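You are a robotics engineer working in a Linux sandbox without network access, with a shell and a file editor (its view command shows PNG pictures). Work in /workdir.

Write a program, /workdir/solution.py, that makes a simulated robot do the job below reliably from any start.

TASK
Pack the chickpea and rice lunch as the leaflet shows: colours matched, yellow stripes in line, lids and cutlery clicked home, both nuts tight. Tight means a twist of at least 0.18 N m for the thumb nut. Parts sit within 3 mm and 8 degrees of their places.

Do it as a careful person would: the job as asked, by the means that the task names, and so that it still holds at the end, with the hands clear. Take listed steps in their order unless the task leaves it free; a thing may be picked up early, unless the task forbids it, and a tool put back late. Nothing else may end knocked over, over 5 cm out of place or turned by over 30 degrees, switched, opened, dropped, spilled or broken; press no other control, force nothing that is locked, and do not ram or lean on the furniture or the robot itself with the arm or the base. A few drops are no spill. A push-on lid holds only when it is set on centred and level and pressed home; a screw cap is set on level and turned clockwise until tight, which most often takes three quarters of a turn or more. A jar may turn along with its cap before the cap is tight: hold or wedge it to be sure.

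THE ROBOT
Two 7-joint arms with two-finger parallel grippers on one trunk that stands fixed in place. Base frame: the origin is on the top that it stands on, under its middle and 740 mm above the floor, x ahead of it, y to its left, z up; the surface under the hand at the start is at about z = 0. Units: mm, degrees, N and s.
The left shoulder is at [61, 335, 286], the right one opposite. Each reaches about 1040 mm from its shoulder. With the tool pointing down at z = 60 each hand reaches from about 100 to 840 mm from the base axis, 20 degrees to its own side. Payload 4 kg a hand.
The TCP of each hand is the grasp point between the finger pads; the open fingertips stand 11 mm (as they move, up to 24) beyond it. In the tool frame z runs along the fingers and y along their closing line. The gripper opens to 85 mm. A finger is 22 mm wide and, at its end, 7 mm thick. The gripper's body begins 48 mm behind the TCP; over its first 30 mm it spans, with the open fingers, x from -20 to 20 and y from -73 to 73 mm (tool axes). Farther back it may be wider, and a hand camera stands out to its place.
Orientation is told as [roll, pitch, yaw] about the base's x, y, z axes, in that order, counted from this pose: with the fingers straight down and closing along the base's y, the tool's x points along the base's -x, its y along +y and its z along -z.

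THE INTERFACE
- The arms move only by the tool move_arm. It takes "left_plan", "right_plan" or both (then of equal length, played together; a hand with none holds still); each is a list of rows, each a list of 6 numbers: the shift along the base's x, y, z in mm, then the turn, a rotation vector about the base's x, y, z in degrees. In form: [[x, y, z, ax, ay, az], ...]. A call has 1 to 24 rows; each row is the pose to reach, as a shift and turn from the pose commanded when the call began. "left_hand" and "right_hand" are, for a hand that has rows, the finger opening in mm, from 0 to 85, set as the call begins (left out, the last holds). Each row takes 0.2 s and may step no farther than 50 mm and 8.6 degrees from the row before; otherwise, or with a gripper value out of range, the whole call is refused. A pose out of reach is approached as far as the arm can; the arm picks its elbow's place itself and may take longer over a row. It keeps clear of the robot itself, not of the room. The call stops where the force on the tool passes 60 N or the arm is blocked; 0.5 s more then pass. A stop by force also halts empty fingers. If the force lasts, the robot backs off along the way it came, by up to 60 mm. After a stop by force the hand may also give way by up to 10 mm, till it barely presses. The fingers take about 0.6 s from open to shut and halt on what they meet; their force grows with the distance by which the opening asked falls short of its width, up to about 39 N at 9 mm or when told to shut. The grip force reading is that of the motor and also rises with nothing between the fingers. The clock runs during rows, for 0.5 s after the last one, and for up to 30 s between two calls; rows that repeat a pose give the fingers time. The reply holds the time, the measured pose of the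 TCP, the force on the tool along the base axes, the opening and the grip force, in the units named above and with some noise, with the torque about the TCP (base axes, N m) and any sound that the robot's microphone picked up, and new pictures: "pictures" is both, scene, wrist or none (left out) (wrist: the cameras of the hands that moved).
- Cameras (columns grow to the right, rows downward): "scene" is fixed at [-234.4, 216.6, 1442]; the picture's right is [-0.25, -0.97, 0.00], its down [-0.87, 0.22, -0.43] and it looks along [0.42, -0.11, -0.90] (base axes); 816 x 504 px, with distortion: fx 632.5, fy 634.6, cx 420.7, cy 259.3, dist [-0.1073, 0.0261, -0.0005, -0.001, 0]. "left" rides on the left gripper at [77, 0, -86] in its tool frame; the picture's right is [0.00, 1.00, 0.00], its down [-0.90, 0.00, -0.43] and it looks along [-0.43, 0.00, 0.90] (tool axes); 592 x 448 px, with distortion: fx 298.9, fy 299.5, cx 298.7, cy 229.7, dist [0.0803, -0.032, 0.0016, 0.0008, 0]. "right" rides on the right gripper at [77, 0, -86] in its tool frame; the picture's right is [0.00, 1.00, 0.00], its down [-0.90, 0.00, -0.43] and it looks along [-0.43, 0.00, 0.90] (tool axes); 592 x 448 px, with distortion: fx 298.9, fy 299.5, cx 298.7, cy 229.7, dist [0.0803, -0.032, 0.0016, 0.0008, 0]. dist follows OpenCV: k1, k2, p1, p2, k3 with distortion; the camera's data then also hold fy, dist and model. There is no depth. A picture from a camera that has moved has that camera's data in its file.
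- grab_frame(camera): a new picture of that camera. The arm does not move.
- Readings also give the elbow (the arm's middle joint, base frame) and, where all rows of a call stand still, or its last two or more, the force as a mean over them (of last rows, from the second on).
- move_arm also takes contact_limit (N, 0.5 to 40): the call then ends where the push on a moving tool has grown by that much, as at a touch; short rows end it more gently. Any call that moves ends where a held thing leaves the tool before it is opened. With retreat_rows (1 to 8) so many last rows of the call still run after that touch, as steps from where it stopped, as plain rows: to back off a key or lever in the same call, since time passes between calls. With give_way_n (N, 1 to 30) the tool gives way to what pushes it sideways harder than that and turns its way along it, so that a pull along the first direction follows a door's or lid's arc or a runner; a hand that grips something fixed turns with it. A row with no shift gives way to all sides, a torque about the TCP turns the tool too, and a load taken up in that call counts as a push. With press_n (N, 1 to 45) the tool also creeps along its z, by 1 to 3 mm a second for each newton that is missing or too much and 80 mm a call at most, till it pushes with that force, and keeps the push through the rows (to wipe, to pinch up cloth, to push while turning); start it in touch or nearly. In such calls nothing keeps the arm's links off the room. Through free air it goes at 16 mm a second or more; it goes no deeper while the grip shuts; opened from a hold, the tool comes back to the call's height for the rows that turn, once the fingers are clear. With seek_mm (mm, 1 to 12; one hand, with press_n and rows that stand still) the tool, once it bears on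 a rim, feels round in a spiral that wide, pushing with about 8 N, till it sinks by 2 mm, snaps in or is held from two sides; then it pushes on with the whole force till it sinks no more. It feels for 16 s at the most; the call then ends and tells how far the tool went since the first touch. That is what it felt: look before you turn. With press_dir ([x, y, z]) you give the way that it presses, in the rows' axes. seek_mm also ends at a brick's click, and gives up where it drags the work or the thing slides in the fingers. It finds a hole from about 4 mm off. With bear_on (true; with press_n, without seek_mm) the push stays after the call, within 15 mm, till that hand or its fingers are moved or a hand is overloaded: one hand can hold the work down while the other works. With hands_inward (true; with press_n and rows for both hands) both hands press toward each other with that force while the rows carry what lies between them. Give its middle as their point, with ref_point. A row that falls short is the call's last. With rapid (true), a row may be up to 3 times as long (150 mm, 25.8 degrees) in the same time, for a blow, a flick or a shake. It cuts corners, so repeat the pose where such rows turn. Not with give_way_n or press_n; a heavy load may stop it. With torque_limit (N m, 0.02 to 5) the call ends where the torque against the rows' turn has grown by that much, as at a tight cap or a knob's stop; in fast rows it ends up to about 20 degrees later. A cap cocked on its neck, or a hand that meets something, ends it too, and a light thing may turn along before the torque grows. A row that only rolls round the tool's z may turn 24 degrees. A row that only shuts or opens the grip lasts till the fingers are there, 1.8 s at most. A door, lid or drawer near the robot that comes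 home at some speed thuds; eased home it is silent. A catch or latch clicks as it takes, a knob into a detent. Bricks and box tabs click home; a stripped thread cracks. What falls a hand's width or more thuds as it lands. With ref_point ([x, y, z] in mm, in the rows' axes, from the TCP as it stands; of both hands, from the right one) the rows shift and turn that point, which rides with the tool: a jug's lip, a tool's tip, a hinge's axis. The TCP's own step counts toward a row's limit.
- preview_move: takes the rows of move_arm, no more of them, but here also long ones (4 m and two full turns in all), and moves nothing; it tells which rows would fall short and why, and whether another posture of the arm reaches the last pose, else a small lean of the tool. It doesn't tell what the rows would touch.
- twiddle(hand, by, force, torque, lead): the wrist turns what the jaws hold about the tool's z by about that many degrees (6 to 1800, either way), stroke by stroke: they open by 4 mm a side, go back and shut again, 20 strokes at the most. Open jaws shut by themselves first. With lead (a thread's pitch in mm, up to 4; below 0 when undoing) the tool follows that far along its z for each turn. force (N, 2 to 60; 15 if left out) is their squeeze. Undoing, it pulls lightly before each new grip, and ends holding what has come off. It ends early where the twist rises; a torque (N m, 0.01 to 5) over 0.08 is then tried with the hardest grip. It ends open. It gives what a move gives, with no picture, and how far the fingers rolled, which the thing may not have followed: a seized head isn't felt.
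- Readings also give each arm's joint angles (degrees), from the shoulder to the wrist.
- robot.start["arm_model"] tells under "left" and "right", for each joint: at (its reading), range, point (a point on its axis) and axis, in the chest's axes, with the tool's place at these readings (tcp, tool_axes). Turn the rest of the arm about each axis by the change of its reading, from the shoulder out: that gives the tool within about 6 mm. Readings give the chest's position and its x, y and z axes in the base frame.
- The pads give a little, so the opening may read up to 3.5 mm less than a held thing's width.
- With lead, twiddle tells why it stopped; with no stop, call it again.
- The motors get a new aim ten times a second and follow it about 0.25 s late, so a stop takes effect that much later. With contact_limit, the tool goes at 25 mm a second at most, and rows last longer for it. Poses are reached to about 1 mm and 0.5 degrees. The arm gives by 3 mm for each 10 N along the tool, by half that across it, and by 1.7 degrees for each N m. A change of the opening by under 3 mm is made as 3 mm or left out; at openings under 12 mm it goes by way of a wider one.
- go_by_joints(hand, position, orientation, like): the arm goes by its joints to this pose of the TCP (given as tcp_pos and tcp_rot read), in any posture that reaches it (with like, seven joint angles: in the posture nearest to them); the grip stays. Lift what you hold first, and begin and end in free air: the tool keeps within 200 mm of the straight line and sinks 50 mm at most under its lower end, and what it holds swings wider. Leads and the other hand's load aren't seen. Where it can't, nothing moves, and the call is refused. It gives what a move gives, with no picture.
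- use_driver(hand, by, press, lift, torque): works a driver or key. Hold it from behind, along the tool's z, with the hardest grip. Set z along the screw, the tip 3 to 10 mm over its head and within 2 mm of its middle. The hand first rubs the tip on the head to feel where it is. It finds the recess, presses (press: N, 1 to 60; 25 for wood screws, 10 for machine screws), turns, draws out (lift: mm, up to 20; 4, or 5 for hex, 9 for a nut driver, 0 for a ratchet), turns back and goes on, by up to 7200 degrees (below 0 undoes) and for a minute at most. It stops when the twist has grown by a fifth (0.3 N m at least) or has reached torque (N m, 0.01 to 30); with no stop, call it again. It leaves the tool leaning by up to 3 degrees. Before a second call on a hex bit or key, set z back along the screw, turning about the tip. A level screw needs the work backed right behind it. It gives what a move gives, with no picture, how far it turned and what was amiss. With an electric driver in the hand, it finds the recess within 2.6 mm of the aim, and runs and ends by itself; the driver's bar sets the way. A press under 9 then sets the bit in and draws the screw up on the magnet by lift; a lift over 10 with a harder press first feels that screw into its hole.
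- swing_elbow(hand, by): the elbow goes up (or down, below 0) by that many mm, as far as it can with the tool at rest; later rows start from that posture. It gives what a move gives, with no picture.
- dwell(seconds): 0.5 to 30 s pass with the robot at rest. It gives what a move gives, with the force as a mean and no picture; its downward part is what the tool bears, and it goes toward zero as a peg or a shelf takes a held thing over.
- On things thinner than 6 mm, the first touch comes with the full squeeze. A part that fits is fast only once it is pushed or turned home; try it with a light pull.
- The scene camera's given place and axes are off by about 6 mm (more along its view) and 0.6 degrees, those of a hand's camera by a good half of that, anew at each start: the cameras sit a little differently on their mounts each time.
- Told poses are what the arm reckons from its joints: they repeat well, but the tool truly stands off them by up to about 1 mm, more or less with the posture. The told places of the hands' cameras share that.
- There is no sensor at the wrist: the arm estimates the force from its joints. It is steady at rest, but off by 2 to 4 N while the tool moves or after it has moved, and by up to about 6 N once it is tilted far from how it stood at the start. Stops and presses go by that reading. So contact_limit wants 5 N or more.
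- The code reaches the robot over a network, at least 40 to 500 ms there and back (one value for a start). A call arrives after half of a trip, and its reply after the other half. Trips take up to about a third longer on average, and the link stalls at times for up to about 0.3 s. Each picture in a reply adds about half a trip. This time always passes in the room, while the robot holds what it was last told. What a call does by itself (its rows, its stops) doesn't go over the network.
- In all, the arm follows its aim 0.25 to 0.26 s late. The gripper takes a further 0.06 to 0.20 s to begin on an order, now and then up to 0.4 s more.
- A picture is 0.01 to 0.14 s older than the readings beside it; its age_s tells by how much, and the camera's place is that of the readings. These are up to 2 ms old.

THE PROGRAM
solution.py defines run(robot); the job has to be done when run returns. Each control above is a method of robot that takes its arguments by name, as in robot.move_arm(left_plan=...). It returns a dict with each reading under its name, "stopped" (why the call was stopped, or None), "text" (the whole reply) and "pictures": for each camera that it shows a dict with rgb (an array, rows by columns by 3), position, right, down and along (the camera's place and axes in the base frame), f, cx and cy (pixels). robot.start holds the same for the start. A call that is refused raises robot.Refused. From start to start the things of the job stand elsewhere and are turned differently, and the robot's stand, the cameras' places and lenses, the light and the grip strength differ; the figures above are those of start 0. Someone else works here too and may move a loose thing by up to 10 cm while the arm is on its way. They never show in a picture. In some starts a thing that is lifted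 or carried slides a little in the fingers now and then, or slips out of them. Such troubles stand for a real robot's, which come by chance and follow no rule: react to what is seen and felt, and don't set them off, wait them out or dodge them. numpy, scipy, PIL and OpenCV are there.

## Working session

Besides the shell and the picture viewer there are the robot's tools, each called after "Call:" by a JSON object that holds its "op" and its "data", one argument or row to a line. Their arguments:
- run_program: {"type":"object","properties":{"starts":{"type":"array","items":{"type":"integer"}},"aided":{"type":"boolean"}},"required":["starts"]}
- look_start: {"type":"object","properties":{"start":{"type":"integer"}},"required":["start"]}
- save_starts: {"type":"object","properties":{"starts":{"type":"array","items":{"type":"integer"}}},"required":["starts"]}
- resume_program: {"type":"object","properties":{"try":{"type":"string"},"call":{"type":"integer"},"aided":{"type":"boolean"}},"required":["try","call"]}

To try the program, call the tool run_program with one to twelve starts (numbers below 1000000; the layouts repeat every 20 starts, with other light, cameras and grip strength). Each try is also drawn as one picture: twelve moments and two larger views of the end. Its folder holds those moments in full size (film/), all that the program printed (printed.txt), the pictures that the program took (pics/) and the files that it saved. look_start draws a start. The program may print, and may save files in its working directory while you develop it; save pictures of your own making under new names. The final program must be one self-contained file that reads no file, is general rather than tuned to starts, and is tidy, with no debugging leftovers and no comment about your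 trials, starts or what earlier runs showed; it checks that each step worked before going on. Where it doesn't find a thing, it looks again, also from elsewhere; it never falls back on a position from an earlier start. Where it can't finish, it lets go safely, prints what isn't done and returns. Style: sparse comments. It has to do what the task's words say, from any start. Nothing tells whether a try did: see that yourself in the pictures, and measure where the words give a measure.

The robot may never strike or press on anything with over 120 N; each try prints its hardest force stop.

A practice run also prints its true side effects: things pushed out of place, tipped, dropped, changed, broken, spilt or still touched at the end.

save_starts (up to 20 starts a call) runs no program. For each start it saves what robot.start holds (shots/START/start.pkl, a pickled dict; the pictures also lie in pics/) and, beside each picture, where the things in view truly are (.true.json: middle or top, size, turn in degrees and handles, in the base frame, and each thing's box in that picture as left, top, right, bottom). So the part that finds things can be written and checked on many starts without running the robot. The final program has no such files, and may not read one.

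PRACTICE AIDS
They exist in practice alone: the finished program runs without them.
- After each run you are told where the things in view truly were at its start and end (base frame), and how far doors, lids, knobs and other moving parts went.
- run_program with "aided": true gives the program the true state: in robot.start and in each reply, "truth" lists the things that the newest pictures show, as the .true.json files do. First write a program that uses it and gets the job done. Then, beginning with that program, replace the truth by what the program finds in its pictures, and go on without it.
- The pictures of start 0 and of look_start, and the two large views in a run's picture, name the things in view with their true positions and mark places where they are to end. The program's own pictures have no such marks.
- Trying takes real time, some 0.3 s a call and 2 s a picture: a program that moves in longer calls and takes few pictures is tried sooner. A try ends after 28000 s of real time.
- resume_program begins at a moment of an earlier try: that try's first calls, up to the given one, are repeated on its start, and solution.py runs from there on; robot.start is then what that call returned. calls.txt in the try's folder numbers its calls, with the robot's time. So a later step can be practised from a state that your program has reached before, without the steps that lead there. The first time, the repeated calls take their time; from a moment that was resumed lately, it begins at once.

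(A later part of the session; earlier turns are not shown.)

Call:
{"op": "run_program", "data": {
  "starts": [143,156,157,163,166,151,149,150,152]
}}

```text
start 143: the program ran to its end; ended at 1368 s after 750 calls; force stops 0; side effects: none; picture: runs/047_start143/film.png
truly, at the start (base frame, mm): deep lunch tier middle [473.0, 160.0, 70.0], turned -90.0 degrees; rice tub middle [277.0, 572.0, 29.0], turned -121.0 degrees; chickpea tub middle [181.0, 373.0, 28.0], turned 54.0 degrees; shallow lunch tier middle [556.0, 509.0, 28.0], turned 171.0 degrees; cilantro pot middle [226.0, -156.0, 21.0], turned -174.0 degrees; lemon pot middle [383.0, 187.0, 21.0], turned 0.0 degrees; yogurt pot middle [344.0, -267.0, 21.0], turned -176.0 degrees; chili pot middle [182.0, 175.0, 19.0], turned -3.0 degrees; lunch box cover middle [475.0, -140.0, 24.0], turned -90.0 degrees; rice tub lid middle [305.0, 285.0, 12.0], turned -92.0 degrees; chickpea tub lid middle [305.0, 373.0, 12.0], turned -92.0 degrees; green pot cap middle [249.0, 29.0, 12.0], turned -173.0 degrees; yellow pot cap middle [184.0, -272.0, 9.0], turned -82.0 degrees; blue pot cap middle [318.0, -81.0, 12.0], turned 118.0 degrees; orange pot cap middle [187.0, -80.0, 11.0], turned 74.0 degrees; lunch spoon middle [259.0, 163.0, 12.0], turned 90.0 degrees
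truly, at the end (base frame, mm): deep lunch tier middle [473.0, 162.0, 70.0], turned -90.0 degrees; shallow lunch tier middle [474.0, 162.0, 90.0], turned -90.0 degrees; lunch box cover middle [473.0, 161.0, 130.0], turned -90.0 degrees; lunch spoon middle [437.0, 162.0, 123.0], turned -90.0 degrees; lunch fork middle [509.0, 162.0, 123.0], turned -90.0 degrees; thumb nut middle [474.0, 268.0, 127.0], turned 10.0 degrees; thumb nut middle [473.0, 56.0, 127.0], turned -148.0 degrees; address label middle [220.0, -592.0, 75.0], turned -90.0 degrees; label feeder middle [246.0, -593.0, 38.0], turned -90.0 degrees; brown carton left top flap middle [205.0, -807.0, 9.0], turned to 0.0 degrees (shut 90.0, open 0.0); brown carton front top flap middle [209.0, -843.0, 2.0], turned to 0.0 degrees (shut 90.0, open 0.0); leaflet middle [469.0, -928.0, 133.0], turned -90.0 degrees; brown carton left wall middle [115.0, -807.0, 9.0], turned to 2.0 degrees (shut 90.0, open 0.0); brown carton middle [115.0, -843.0, 2.0], turned -90.0 degrees; chickpea carton middle [48.0, -643.0, 21.0], turned 0.0 degrees; leaflet middle [-150.0, 873.0, 363.0], turned 180.0 degrees
truly, parts that move: brown carton left top flap turns from 90 (shut) to 0 (open) degrees: 0 at the start, 0 to 0 on the way, 0 at the end; brown carton front top flap turns from 90 (shut) to 0 (open) degrees: 0 at the start, 0 to 0 on the way, 0 at the end; brown carton left wall turns from 90 (shut) to 0 (open) degrees: 2 at the start, 2 to 2 on the way, 2 at the end
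the shallow slipped out of the fingers; trying again
the yellow cap slipped out of the fingers; trying again
The lunch is packed.

start 156: the program ran to its end; ended at 1581 s after 758 calls; force stops 0; side effects: none; picture: runs/047_start156/film.png
truly, at the start (base frame, mm): deep lunch tier middle [473.0, 110.0, 70.0], turned -90.0 degrees; chickpea tub middle [184.0, 411.0, 28.0], turned 153.0 degrees; shallow lunch tier middle [501.0, 362.0, 28.0], turned -42.0 degrees; cilantro pot middle [350.0, -233.0, 21.0], turned -15.0 degrees; lemon pot middle [375.0, -3.0, 21.0], turned -70.0 degrees; yogurt pot middle [193.0, -169.0, 21.0], turned -84.0 degrees; chili pot middle [369.0, 156.0, 21.0], turned -109.0 degrees; lunch box cover middle [475.0, -190.0, 24.0], turned -90.0 degrees; rice tub lid middle [305.0, 235.0, 12.0], turned -92.0 degrees; chickpea tub lid middle [305.0, 323.0, 12.0], turned -92.0 degrees; green pot cap middle [370.0, 85.0, 12.0], turned -153.0 degrees; yellow pot cap middle [238.0, -337.0, 10.0], turned 58.0 degrees; blue pot cap middle [187.0, 103.0, 11.0], turned -59.0 degrees; orange pot cap middle [260.0, -201.0, 12.0], turned -90.0 degrees; lunch spoon middle [309.0, -102.0, 12.0], turned -124.0 degrees; lunch fork middle [191.0, -58.0, 12.0], turned -108.0 degrees
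truly, at the end (base frame, mm): deep lunch tier middle [473.0, 111.0, 70.0], turned -90.0 degrees; shallow lunch tier middle [474.0, 110.0, 90.0], turned -90.0 degrees; lunch box cover middle [473.0, 111.0, 130.0], turned -90.0 degrees; lunch spoon middle [437.0, 112.0, 123.0], turned -90.0 degrees; lunch fork middle [509.0, 112.0, 123.0], turned -90.0 degrees; thumb nut middle [474.0, 5.0, 127.0], turned -175.0 degrees; thumb nut middle [473.0, 217.0, 127.0], turned 66.0 degrees; address label middle [220.0, -642.0, 75.0], turned -90.0 degrees; label feeder middle [246.0, -643.0, 38.0], turned -90.0 degrees; brown carton left top flap middle [205.0, -857.0, 9.0], turned to 0.0 degrees (shut 90.0, open 0.0); brown carton front top flap middle [209.0, -893.0, 2.0], turned to 0.0 degrees (shut 90.0, open 0.0); brown carton left wall middle [115.0, -857.0, 9.0], turned to 2.0 degrees (shut 90.0, open 0.0); chickpea carton middle [48.0, -692.0, 21.0], turned 0.0 degrees; leaflet middle [-150.0, 823.0, 363.0], turned 180.0 degrees; leaflet middle [469.0, -978.0, 133.0], turned -90.0 degrees; brown carton middle [115.0, -893.0, 2.0], turned -90.0 degrees
truly, parts that move: brown carton left top flap turns from 90 (shut) to 0 (open) degrees: 0 at the start, 0 to 0 on the way, 0 at the end; brown carton front top flap turns from 90 (shut) to 0 (open) degrees: 0 at the start, 0 to 0 on the way, 0 at the end; brown carton left wall turns from 90 (shut) to 0 (open) degrees: 2 at the start, 2 to 2 on the way, 2 at the end
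The lunch is packed.

start 157: the program ran to its end; ended at 1420 s after 752 calls; force stops 0; side effects: none; picture: runs/047_start157/film.png
truly, at the start (base frame, mm): deep lunch tier middle [463.0, 182.0, 70.0], turned -88.0 degrees; rice tub middle [267.0, 606.0, 29.0], turned -4.0 degrees; chickpea tub middle [287.0, 477.0, 29.0], turned -86.0 degrees; shallow lunch tier middle [463.0, 520.0, 28.0], turned 90.0 degrees; cilantro pot middle [358.0, -200.0, 21.0], turned 16.0 degrees; lemon pot middle [239.0, 102.0, 21.0], turned -30.0 degrees; yogurt pot middle [414.0, -304.0, 15.0], turned 140.0 degrees; chili pot middle [178.0, -55.0, 19.0], turned 79.0 degrees; lunch box cover middle [473.0, -118.0, 24.0], turned -88.0 degrees; rice tub lid middle [292.0, 302.0, 12.0], turned -90.0 degrees; chickpea tub lid middle [290.0, 390.0, 12.0], turned -90.0 degrees; green pot cap middle [255.0, 21.0, 12.0], turned -88.0 degrees; yellow pot cap middle [271.0, -243.0, 12.0], turned 25.0 degrees; blue pot cap middle [251.0, -139.0, 12.0], turned -1.0 degrees; orange pot cap middle [323.0, -51.0, 12.0], turned -113.0 degrees; lunch spoon middle [189.0, 188.0, 12.0], turned -144.0 degrees
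truly, at the end (base frame, mm): deep lunch tier middle [464.0, 183.0, 70.0], turned -89.0 degrees; shallow lunch tier middle [464.0, 182.0, 90.0], turned -89.0 degrees; lunch box cover middle [464.0, 183.0, 130.0], turned -89.0 degrees; lunch spoon middle [428.0, 183.0, 123.0], turned -89.0 degrees; lunch fork middle [500.0, 184.0, 123.0], turned -89.0 degrees; thumb nut middle [462.0, 289.0, 127.0], turned 175.0 degrees; thumb nut middle [466.0, 77.0, 127.0], turned -102.0 degrees; address label middle [220.0, -592.0, 75.0], turned -90.0 degrees; label feeder middle [246.0, -593.0, 38.0], turned -90.0 degrees; brown carton left top flap middle [205.0, -807.0, 9.0], turned to 0.0 degrees (shut 90.0, open 0.0); brown carton front top flap middle [209.0, -843.0, 2.0], turned to 0.0 degrees (shut 90.0, open 0.0); leaflet middle [469.0, -928.0, 133.0], turned -90.0 degrees; brown carton left wall middle [115.0, -807.0, 9.0], turned to 2.0 degrees (shut 90.0, open 0.0); chickpea carton middle [48.0, -643.0, 21.0], turned 0.0 degrees; leaflet middle [-150.0, 873.0, 363.0], turned 180.0 degrees; brown carton left bottom flap middle [25.0, -807.0, 9.0], turned to 0.0 degrees (shut 90.0, open 0.0)
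truly, parts that move: brown carton left top flap turns from 90 (shut) to 0 (open) degrees: 0 at the start, 0 to 0 on the way, 0 at the end; brown carton front top flap turns from 90 (shut) to 0 (open) degrees: 0 at the start, 0 to 0 on the way, 0 at the end; brown carton left wall turns from 90 (shut) to 0 (open) degrees: 2 at the start, 2 to 2 on the way, 2 at the end; brown carton left bottom flap turns from 90 (shut) to 0 (open) degrees: 0 at the start, 0 to 0 on the way, 0 at the end
the blue pot is not where it was; trying again
the nut slipped out of the fingers; trying again
The lunch is packed.

start 163: the program ran to its end; ended at 1333 s after 693 calls; force stops 0; side effects: none; picture: runs/047_start163/film.png
truly, at the start (base frame, mm): deep lunch tier middle [473.0, 160.0, 70.0], turned -90.0 degrees; rice tub middle [277.0, 572.0, 29.0], turned -121.0 degrees; chickpea tub middle [181.0, 373.0, 28.0], turned 54.0 degrees; shallow lunch tier middle [556.0, 509.0, 28.0], turned 171.0 degrees; cilantro pot middle [226.0, -156.0, 21.0], turned -174.0 degrees; lemon pot middle [383.0, 187.0, 21.0], turned 0.0 degrees; yogurt pot middle [344.0, -267.0, 21.0], turned -176.0 degrees; lunch box cover middle [475.0, -140.0, 24.0], turned -90.0 degrees; rice tub lid middle [305.0, 285.0, 12.0], turned -92.0 degrees; chickpea tub lid middle [305.0, 373.0, 12.0], turned -92.0 degrees; green pot cap middle [249.0, 29.0, 12.0], turned -173.0 degrees; yellow pot cap middle [184.0, -272.0, 9.0], turned -82.0 degrees; blue pot cap middle [318.0, -81.0, 12.0], turned 118.0 degrees; lunch fork middle [321.0, 164.0, 12.0], turned -90.0 degrees; thumb nut middle [552.0, 379.0, 14.0], turned 43.0 degrees; beige work board middle [475.0, 160.0, 3.0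], turned -90.0 degrees
truly, at the end (base frame, mm): deep lunch tier middle [474.0, 160.0, 70.0], turned -90.0 degrees; shallow lunch tier middle [474.0, 160.0, 90.0], turned -90.0 degrees; lunch box cover middle [473.0, 159.0, 130.0], turned -91.0 degrees; lunch spoon middle [437.0, 161.0, 123.0], turned -91.0 degrees; lunch fork middle [509.0, 160.0, 123.0], turned -91.0 degrees; thumb nut middle [473.0, 54.0, 127.0], turned 40.0 degrees; thumb nut middle [474.0, 266.0, 127.0], turned -106.0 degrees; address label middle [220.0, -592.0, 75.0], turned -90.0 degrees; label feeder middle [246.0, -593.0, 38.0], turned -90.0 degrees; brown carton left top flap middle [205.0, -807.0, 9.0], turned to 0.0 degrees (shut 90.0, open 0.0); brown carton front top flap middle [209.0, -843.0, 2.0], turned to 0.0 degrees (shut 90.0, open 0.0); leaflet middle [469.0, -928.0, 133.0], turned -90.0 degrees; brown carton left wall middle [115.0, -807.0, 9.0], turned to 2.0 degrees (shut 90.0, open 0.0); chickpea carton middle [48.0, -643.0, 21.0], turned 0.0 degrees; leaflet middle [-150.0, 873.0, 363.0], turned 180.0 degrees; brown carton left bottom flap middle [25.0, -807.0, 9.0], turned to 0.0 degrees (shut 90.0, open 0.0)
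truly, parts that move: brown carton left top flap turns from 90 (shut) to 0 (open) degrees: 0 at the start, 0 to 0 on the way, 0 at the end; brown carton front top flap turns from 90 (shut) to 0 (open) degrees: 0 at the start, 0 to 0 on the way, 0 at the end; brown carton left wall turns from 90 (shut) to 0 (open) degrees: 2 at the start, 2 to 2 on the way, 2 at the end; brown carton left bottom flap turns from 90 (shut) to 0 (open) degrees: 0 at the start, 0 to 0 on the way, 0 at the end
The lunch is packed.

start 166: the program ran to its end; ended at 1542 s after 700 calls; force stops 0; side effects: none; picture: runs/047_start166/film.png
truly, at the start (base frame, mm): deep lunch tier middle [415.0, 217.0, 70.0], turned -90.0 degrees; rice tub middle [227.0, 659.0, 29.0], turned 19.0 degrees; chickpea tub middle [249.0, 518.0, 29.0], turned -88.0 degrees; shallow lunch tier middle [463.0, 485.0, 28.0], turned 19.0 degrees; cilantro pot middle [152.0, -253.0, 15.0], turned -8.0 degrees; lemon pot middle [147.0, 2.0, 21.0], turned 77.0 degrees; yogurt pot middle [288.0, -73.0, 21.0], turned -11.0 degrees; chili pot middle [280.0, -15.0, 21.0], turned -90.0 degrees; lunch box cover middle [414.0, -83.0, 24.0], turned -90.0 degrees; rice tub lid middle [248.0, 343.0, 12.0], turned -92.0 degrees; chickpea tub lid middle [248.0, 431.0, 12.0], turned -92.0 degrees; green pot cap middle [216.0, -13.0, 12.0], turned -125.0 degrees; yellow pot cap middle [137.0, -158.0, 12.0], turned 69.0 degrees; blue pot cap middle [141.0, 212.0, 12.0], turned 166.0 degrees; orange pot cap middle [256.0, 92.0, 12.0], turned 22.0 degrees; lunch spoon middle [196.0, 199.0, 12.0], turned -90.0 degrees
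truly, at the end (base frame, mm): deep lunch tier middle [415.0, 218.0, 70.0], turned -91.0 degrees; shallow lunch tier middle [416.0, 218.0, 90.0], turned -91.0 degrees; lunch box cover middle [415.0, 218.0, 130.0], turned -90.0 degrees; lunch spoon middle [379.0, 219.0, 123.0], turned -90.0 degrees; lunch fork middle [451.0, 218.0, 123.0], turned -91.0 degrees; thumb nut middle [414.0, 112.0, 127.0], turned 167.0 degrees; thumb nut middle [416.0, 324.0, 127.0], turned -101.0 degrees; leaflet middle [419.0, -878.0, 133.0], turned -90.0 degrees; address label middle [170.0, -542.0, 75.0], turned -90.0 degrees; brown carton left top flap middle [155.0, -757.0, 9.0], turned to 0.0 degrees (shut 90.0, open 0.0); brown carton front top flap middle [159.0, -793.0, 2.0], turned to 0.0 degrees (shut 90.0, open 0.0); label feeder middle [196.0, -543.0, 38.0], turned -90.0 degrees; brown carton left wall middle [65.0, -757.0, 9.0], turned to 2.0 degrees (shut 90.0, open 0.0); brown carton back top flap middle [159.0, -962.0, 12.0], turned to 0.0 degrees (shut 90.0, open 0.0)
truly, parts that move: brown carton left top flap turns from 90 (shut) to 0 (open) degrees: 0 at the start, 0 to 0 on the way, 0 at the end; brown carton front top flap turns from 90 (shut) to 0 (open) degrees: 0 at the start, 0 to 0 on the way, 0 at the end; brown carton left wall turns from 90 (shut) to 0 (open) degrees: 2 at the start, 2 to 2 on the way, 2 at the end; brown carton back top flap turns from 90 (shut) to 0 (open) degrees: 0 at the start, 0 to 0 on the way, 0 at the end
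The lunch is packed.

start 151: the program ran to its end; ended at 1242 s after 684 calls; force stops 0; side effects: none; picture: runs/047_start151/film.png
truly, at the start (base frame, mm): deep lunch tier middle [423.0, 110.0, 70.0], turned -90.0 degrees; rice tub middle [201.0, 534.0, 29.0], turned -22.0 degrees; chickpea tub middle [255.0, 410.0, 29.0], turned -88.0 degrees; shallow lunch tier middle [444.0, 365.0, 28.0], turned 98.0 degrees; cilantro pot middle [235.0, -309.0, 21.0], turned 8.0 degrees; lemon pot middle [247.0, -206.0, 21.0], turned 122.0 degrees; yogurt pot middle [313.0, -246.0, 21.0], turned -30.0 degrees; chili pot middle [129.0, 46.0, 19.0], turned 96.0 degrees; lunch box cover middle [425.0, -190.0, 24.0], turned -90.0 degrees; rice tub lid middle [294.0, 229.0, 12.0], turned 75.0 degrees; chickpea tub lid middle [255.0, 323.0, 12.0], turned -92.0 degrees; green pot cap middle [143.0, -302.0, 12.0], turned 1.0 degrees; yellow pot cap middle [177.0, -216.0, 12.0], turned 111.0 degrees; blue pot cap middle [275.0, 137.0, 12.0], turned 110.0 degrees; orange pot cap middle [137.0, -132.0, 11.0], turned -14.0 degrees; lunch spoon middle [133.0, 196.0, 10.0], turned -102.0 degrees
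truly, at the end (base frame, mm): deep lunch tier middle [421.0, 110.0, 70.0], turned -90.0 degrees; shallow lunch tier middle [422.0, 110.0, 90.0], turned -90.0 degrees; lunch box cover middle [421.0, 109.0, 130.0], turned -90.0 degrees; lunch spoon middle [385.0, 110.0, 123.0], turned -90.0 degrees; lunch fork middle [457.0, 110.0, 123.0], turned -90.0 degrees; thumb nut middle [420.0, 4.0, 127.0], turned -105.0 degrees; thumb nut middle [422.0, 216.0, 127.0], turned 175.0 degrees; address label middle [170.0, -642.0, 75.0], turned -90.0 degrees; label feeder middle [196.0, -643.0, 38.0], turned -90.0 degrees; brown carton left top flap middle [155.0, -857.0, 9.0], turned to 0.0 degrees (shut 90.0, open 0.0); leaflet middle [419.0, -978.0, 133.0], turned -90.0 degrees; brown carton front top flap middle [159.0, -893.0, 2.0], turned to 0.0 degrees (shut 90.0, open 0.0); brown carton left wall middle [65.0, -857.0, 9.0], turned to 2.0 degrees (shut 90.0, open 0.0); chickpea carton middle [-2.0, -692.0, 21.0], turned 0.0 degrees; brown carton middle [65.0, -893.0, 2.0], turned -90.0 degrees
truly, parts that move: brown carton left top flap turns from 90 (shut) to 0 (open) degrees: 0 at the start, 0 to 0 on the way, 0 at the end; brown carton front top flap turns from 90 (shut) to 0 (open) degrees: 0 at the start, 0 to 0 on the way, 0 at the end; brown carton left wall turns from 90 (shut) to 0 (open) degrees: 2 at the start, 2 to 2 on the way, 2 at the end
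The lunch is packed.

start 149: the program ran to its end; ended at 1296 s after 713 calls; force stops 0; side effects: none; picture: runs/047_start149/film.png
truly, at the start (base frame, mm): deep lunch tier middle [473.0, 160.0, 70.0], turned -90.0 degrees; chickpea tub middle [182.0, 305.0, 28.0], turned 51.0 degrees; shallow lunch tier middle [520.0, 456.0, 28.0], turned 167.0 degrees; cilantro pot middle [323.0, -178.0, 21.0], turned -177.0 degrees; lemon pot middle [377.0, 0.0, 21.0], turned 160.0 degrees; yogurt pot middle [343.0, -253.0, 21.0], turned -26.0 degrees; chili pot middle [178.0, -158.0, 19.0], turned 138.0 degrees; lunch box cover middle [475.0, -140.0, 24.0], turned -90.0 degrees; rice tub lid middle [305.0, 285.0, 12.0], turned -92.0 degrees; chickpea tub lid middle [252.0, 482.0, 12.0], turned -102.0 degrees; green pot cap middle [183.0, 66.0, 10.0], turned -103.0 degrees; yellow pot cap middle [240.0, -254.0, 12.0], turned 104.0 degrees; blue pot cap middle [179.0, -15.0, 10.0], turned 27.0 degrees; orange pot cap middle [330.0, -66.0, 12.0], turned -169.0 degrees; lunch spoon middle [253.0, 108.0, 12.0], turned 78.0 degrees; lunch fork middle [315.0, 141.0, 12.0], turned -90.0 degrees
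truly, at the end (base frame, mm): deep lunch tier middle [473.0, 161.0, 70.0], turned -91.0 degrees; shallow lunch tier middle [473.0, 161.0, 90.0], turned -90.0 degrees; lunch box cover middle [474.0, 161.0, 130.0], turned -91.0 degrees; lunch spoon middle [438.0, 162.0, 123.0], turned -91.0 degrees; lunch fork middle [510.0, 161.0, 123.0], turned -91.0 degrees; thumb nut middle [472.0, 55.0, 127.0], turned 117.0 degrees; thumb nut middle [474.0, 267.0, 127.0], turned -82.0 degrees; address label middle [220.0, -592.0, 75.0], turned -90.0 degrees; label feeder middle [246.0, -593.0, 38.0], turned -90.0 degrees; brown carton left top flap middle [205.0, -807.0, 9.0], turned to 0.0 degrees (shut 90.0, open 0.0); brown carton front top flap middle [209.0, -843.0, 2.0], turned to 0.0 degrees (shut 90.0, open 0.0); leaflet middle [469.0, -928.0, 133.0], turned -90.0 degrees; brown carton left wall middle [115.0, -807.0, 9.0], turned to 2.0 degrees (shut 90.0, open 0.0); chickpea carton middle [48.0, -643.0, 21.0], turned 0.0 degrees; leaflet middle [-150.0, 873.0, 363.0], turned 180.0 degrees; brown carton left bottom flap middle [25.0, -807.0, 9.0], turned to 0.0 degrees (shut 90.0, open 0.0)
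truly, parts that move: brown carton left top flap turns from 90 (shut) to 0 (open) degrees: 0 at the start, 0 to 0 on the way, 0 at the end; brown carton front top flap turns from 90 (shut) to 0 (open) degrees: 0 at the start, 0 to 0 on the way, 0 at the end; brown carton left wall turns from 90 (shut) to 0 (open) degrees: 2 at the start, 2 to 2 on the way, 2 at the end; brown carton left bottom flap turns from 90 (shut) to 0 (open) degrees: 0 at the start, 0 to 0 on the way, 0 at the end
the blue pot is not between the fingers; trying again
The lunch is packed.

start 150: the program ran to its end; ended at 1461 s after 776 calls; force stops 0; side effects: none; picture: runs/047_start150/film.png
truly, at the start (base frame, mm): deep lunch tier middle [472.0, 160.0, 70.0], turned 89.0 degrees; rice tub middle [253.0, 676.0, 27.0], turned 117.0 degrees; chickpea tub middle [200.0, 470.0, 29.0], turned -113.0 degrees; shallow lunch tier middle [544.0, 392.0, 28.0], turned 19.0 degrees; cilantro pot middle [177.0, 79.0, 19.0], turned 30.0 degrees; lemon pot middle [336.0, 40.0, 21.0], turned -74.0 degrees; yogurt pot middle [342.0, -235.0, 20.0], turned -136.0 degrees; chili pot middle [262.0, -254.0, 15.0], turned -107.0 degrees; lunch box cover middle [475.0, -90.0, 24.0], turned -90.0 degrees; rice tub lid middle [305.0, 335.0, 12.0], turned -92.0 degrees; chickpea tub lid middle [350.0, 433.0, 12.0], turned -179.0 degrees; green pot cap middle [344.0, -104.0, 12.0], turned -83.0 degrees; yellow pot cap middle [187.0, -191.0, 11.0], turned 132.0 degrees; blue pot cap middle [382.0, -22.0, 12.0], turned 180.0 degrees; orange pot cap middle [225.0, -100.0, 12.0], turned -179.0 degrees; lunch spoon middle [221.0, 196.0, 12.0], turned 35.0 degrees
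truly, at the end (base frame, mm): deep lunch tier middle [472.0, 160.0, 70.0], turned 88.0 degrees; shallow lunch tier middle [472.0, 160.0, 90.0], turned 88.0 degrees; lunch box cover middle [472.0, 160.0, 130.0], turned 88.0 degrees; lunch spoon middle [508.0, 158.0, 123.0], turned 88.0 degrees; lunch fork middle [436.0, 161.0, 123.0], turned 88.0 degrees; thumb nut middle [476.0, 266.0, 127.0], turned -156.0 degrees; thumb nut middle [469.0, 54.0, 127.0], turned -69.0 degrees; address label middle [220.0, -542.0, 75.0], turned -90.0 degrees; leaflet middle [469.0, -878.0, 133.0], turned -90.0 degrees; label feeder middle [246.0, -543.0, 38.0], turned -90.0 degrees; brown carton left top flap middle [205.0, -757.0, 9.0], turned to 0.0 degrees (shut 90.0, open 0.0)
truly, parts that move: brown carton left top flap turns from 90 (shut) to 0 (open) degrees: 0 at the start, 0 to 0 on the way, 0 at the end
the shallow is not where it was; trying again
the cover slipped out of the fingers; trying again
The lunch is packed.

start 152: the program ran to its end; ended at 1400 s after 724 calls; force stops 0; side effects: none; picture: runs/047_start152/film.png
truly, at the start (base frame, mm): deep lunch tier middle [473.0, 160.0, 70.0], turned -90.0 degrees; rice tub middle [253.0, 623.0, 27.0], turned 75.0 degrees; chickpea tub middle [172.0, 220.0, 27.0], turned 8.0 degrees; shallow lunch tier middle [521.0, 399.0, 28.0], turned 3.0 degrees; cilantro pot middle [384.0, -171.0, 21.0], turned 178.0 degrees; lemon pot middle [363.0, -229.0, 21.0], turned -60.0 degrees; yogurt pot middle [297.0, -296.0, 18.0], turned 81.0 degrees; chili pot middle [373.0, 71.0, 21.0], turned 7.0 degrees; lunch box cover middle [481.0, -178.0, 24.0], turned 89.0 degrees; rice tub lid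 middle [278.0, 499.0, 12.0], turned -88.0 degrees; chickpea tub lid middle [266.0, 392.0, 12.0], turned -4.0 degrees; green pot cap middle [198.0, 15.0, 12.0], turned -59.0 degrees; blue pot cap middle [205.0, -73.0, 12.0], turned -142.0 degrees; orange pot cap middle [176.0, -164.0, 9.0], turned -51.0 degrees; lunch spoon middle [211.0, 100.0, 12.0], turned 5.0 degrees; lunch fork middle [315.0, 141.0, 12.0], turned -90.0 degrees
truly, at the end (base frame, mm): deep lunch tier middle [474.0, 160.0, 70.0], turned -90.0 degrees; shallow lunch tier middle [474.0, 160.0, 90.0], turned -90.0 degrees; lunch box cover middle [474.0, 160.0, 130.0], turned -90.0 degrees; lunch spoon middle [438.0, 161.0, 123.0], turned -90.0 degrees; lunch fork middle [510.0, 161.0, 123.0], turned -91.0 degrees; thumb nut middle [475.0, 266.0, 127.0], turned -157.0 degrees; thumb nut middle [473.0, 54.0, 127.0], turned -16.0 degrees; address label middle [220.0, -592.0, 75.0], turned -90.0 degrees; label feeder middle [246.0, -593.0, 38.0], turned -90.0 degrees; brown carton left top flap middle [205.0, -807.0, 9.0], turned to 0.0 degrees (shut 90.0, open 0.0); brown carton front top flap middle [209.0, -843.0, 2.0], turned to 0.0 degrees (shut 90.0, open 0.0); leaflet middle [469.0, -928.0, 133.0], turned -90.0 degrees; brown carton left wall middle [115.0, -807.0, 9.0], turned to 2.0 degrees (shut 90.0, open 0.0); brown carton middle [115.0, -843.0, 2.0], turned -90.0 degrees; chickpea carton middle [48.0, -643.0, 21.0], turned 0.0 degrees; leaflet middle [-150.0, 873.0, 363.0], turned 180.0 degrees
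truly, parts that move: brown carton left top flap turns from 90 (shut) to 0 (open) degrees: 0 at the start, 0 to 0 on the way, 0 at the end; brown carton front top flap turns from 90 (shut) to 0 (open) degrees: 0 at the start, 0 to 0 on the way, 0 at the end; brown carton left wall turns from 90 (shut) to 0 (open) degrees: 2 at the start, 2 to 2 on the way, 2 at the end
the red lid is not between the fingers; trying again
the nut did not get tight; trying again
The lunch is packed.
```

```bash
cd /workdir; export OMP_NUM_THREADS=1 OPENBLAS_NUM_THREADS=1; python3 t56.py 047 143:473:162:-90 156:473:111:-90 157:464:183:-89 163:474:160:-90 166:415:218:-91 151:421:110:-90 149:473:161:-91 150:472:160:88 152:474:160:-90; for s in 152 163; do echo == $s; grep -n "twiddle" runs/047_start$s/calls.txt | tr '\n' ';'; done; grep -n -B12 -A10 twiddle runs/047_start152/calls.txt | awk '{print $1,$2,$4}' | tr '\n' ';' | cut -c1-3000
```

```text
== 152
606:606 1101.1 s twiddle;609:609 1114.3 s twiddle;612:612 1127.8 s twiddle;615:615 1146.2 s twiddle;625:625 1169.2 s twiddle;628:628 1182.6 s twiddle;631:631 1204.2 s twiddle;641:641 1233.6 s twiddle;651:651 1258.9 s twiddle;660:660 1281.2 s twiddle;== 163
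599:599 1109.9 s twiddle;602:602 1123.0 s twiddle;605:605 1136.3 s twiddle;608:608 1154.5 s twiddle;618:618 1177.8 s twiddle;621:621 1191.1 s twiddle;624:624 1204.5 s twiddle;627:627 1220.3 s twiddle;637:637 1244.7 s twiddle;594-594 1077.6 move_arm;595-595 1078.5 move_arm;596-596 1079.5 move_arm;597-597 1080.9 move_arm;598-598 1082.7 move_arm;599-599 1084.2 move_arm;600-600 1084.5 preview_move;601-601 1086.0 move_arm;602-602 1087.9 move_arm;603-603 1089.9 move_arm;604-604 1090.8 move_arm;605-605 1091.6 move_arm;606:606 1101.1 twiddle;607-607 1104.2 move_arm;608-608 1105.1 move_arm;609:609 1114.3 twiddle;610-610 1117.4 move_arm;611-611 1118.3 move_arm;612:612 1127.8 twiddle;613-613 1130.9 move_arm;614-614 1131.8 move_arm;615:615 1146.2 twiddle;616-616 1147.1 move_arm;617-617 1148.6 move_arm;618-618 1151.3 swing_elbow;619-619 1151.5 preview_move;620-620 1154.2 move_arm;621-621 1156.0 move_arm;622-622 1158.0 move_arm;623-623 1158.9 move_arm;624-624 1159.8 move_arm;625:625 1169.2 twiddle;626-626 1172.3 move_arm;627-627 1173.2 move_arm;628:628 1182.6 twiddle;629-629 1185.8 move_arm;630-630 1186.7 move_arm;631:631 1204.2 twiddle;632-632 1205.6 move_arm;633-633 1207.1 move_arm;634-634 1207.3 preview_move;635-635 1212.8 move_arm;636-636 1216.1 move_arm;637-637 1218.0 move_arm;638-638 1220.0 move_arm;639-639 1220.9 move_arm;640-640 1221.8 move_arm;641:641 1233.6 twiddle;642-642 1234.9 move_arm;643-643 1236.4 move_arm;644-644 1238.8 swing_elbow;645-645 1239.0 preview_move;646-646 1241.7 move_arm;647-647 1243.1 move_arm;648-648 1245.0 move_arm;649-649 1245.9 move_arm;650-650 1246.8 move_arm;651:651 1258.9 twiddle;652-652 1260.3 move_arm;653-653 1261.8 move_arm;654-654 1262.0 preview_move;655-655 1264.8 move_arm;656-656 1266.3 move_arm;657-657 1268.3 move_arm;658-658 1269.1 move_arm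;659-659 1270.0 move_arm;660:660 1281.2 twiddle;661-661 1282.1 move_arm;662-662 1283.5 move_arm;663-663 1284.4 preview_move;664-664 1289.7 move_arm;665-665 1290.0 preview_move;666-666 1295.7 move_arm;667-667 1301.2 move_arm;668-668 1302.5 move_arm;669-669 1302.8 preview_move;670-670 1304.5 move_arm;
```

View /workdir/v/a.png

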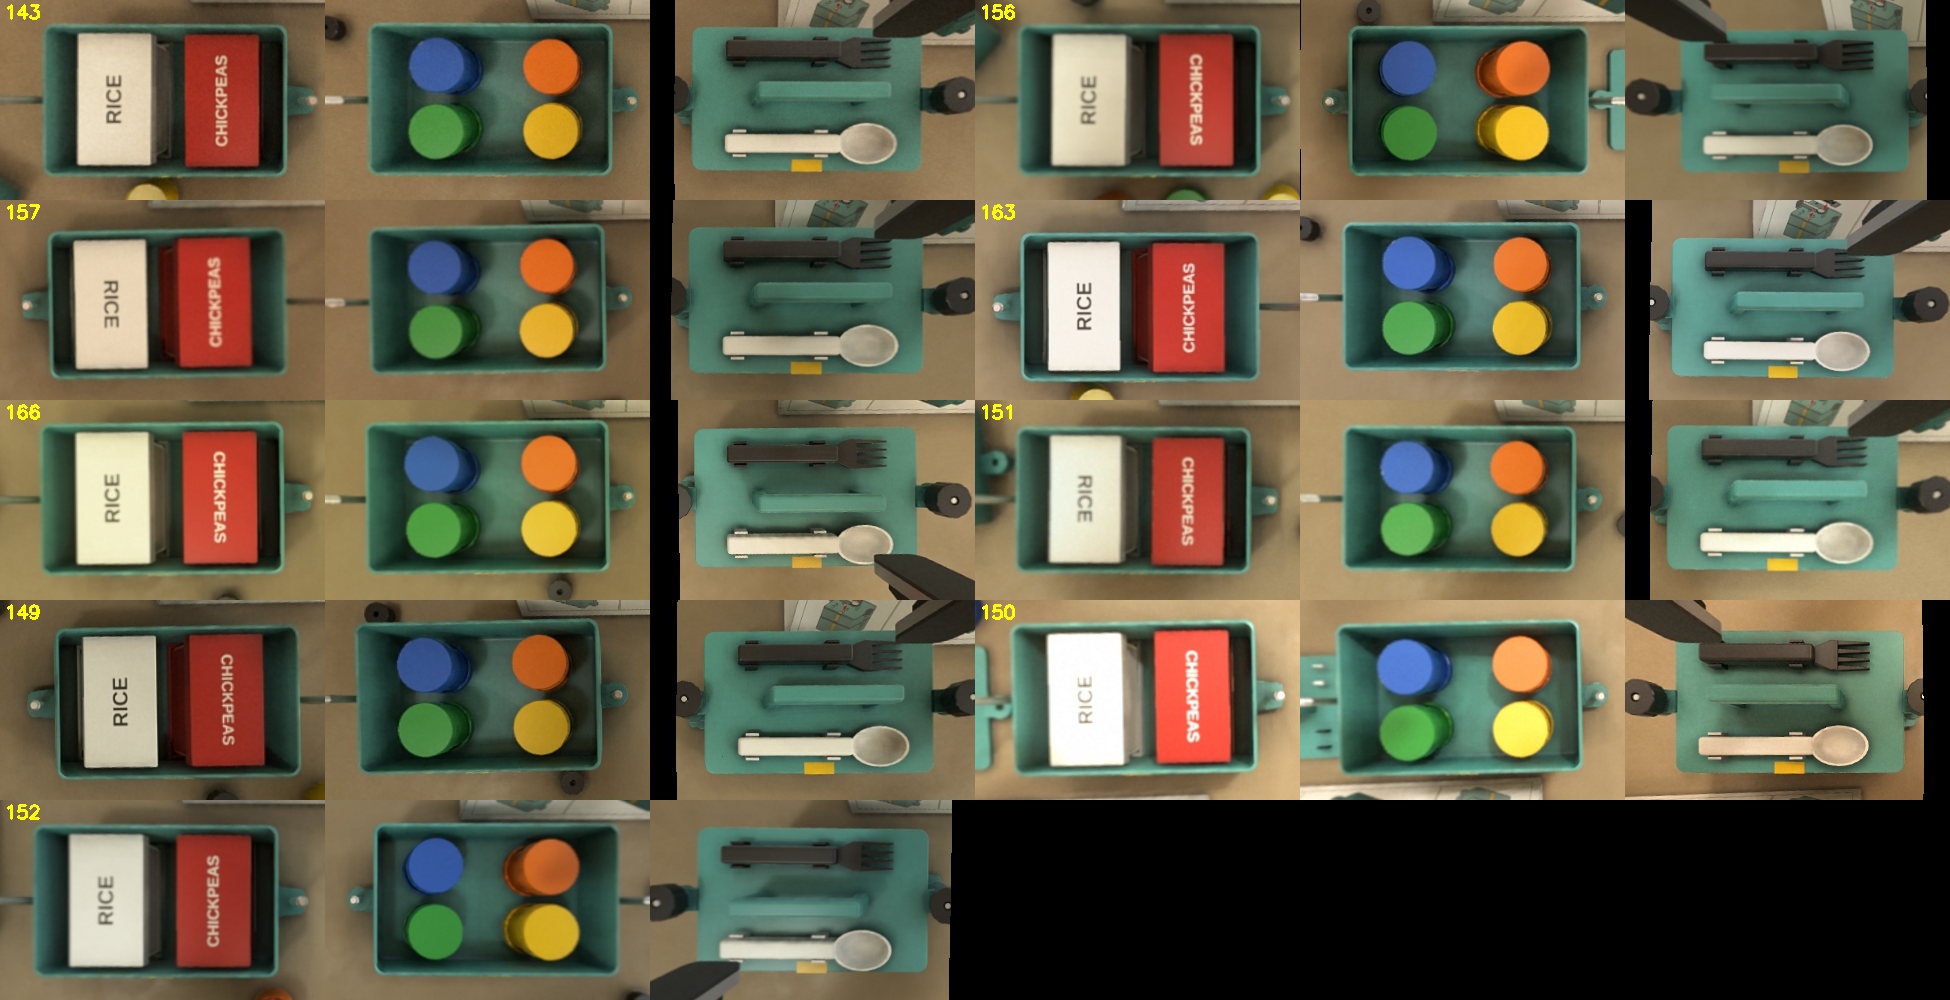

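```bash
cd /workdir; grep -h "  twiddle" runs/*/log.txt | sed -E 's/^ *twiddle [-0-9.]+ [0-9]+ //; s/ \[[-0-9. yt]+\].*//; s/[0-9]+\.[0-9]+/#/g' | sort | uniq -c | sort -rn | cut -c1-260 | head; cmp solution.py v/sol_047.py && echo same
```

```text
    506 None
    263 the twist at the wrist rose to the torque asked for
     24     twiddled
     11   twiddle # None
      3 it turns too hard, or the strokes slip, at about # N m
same
```

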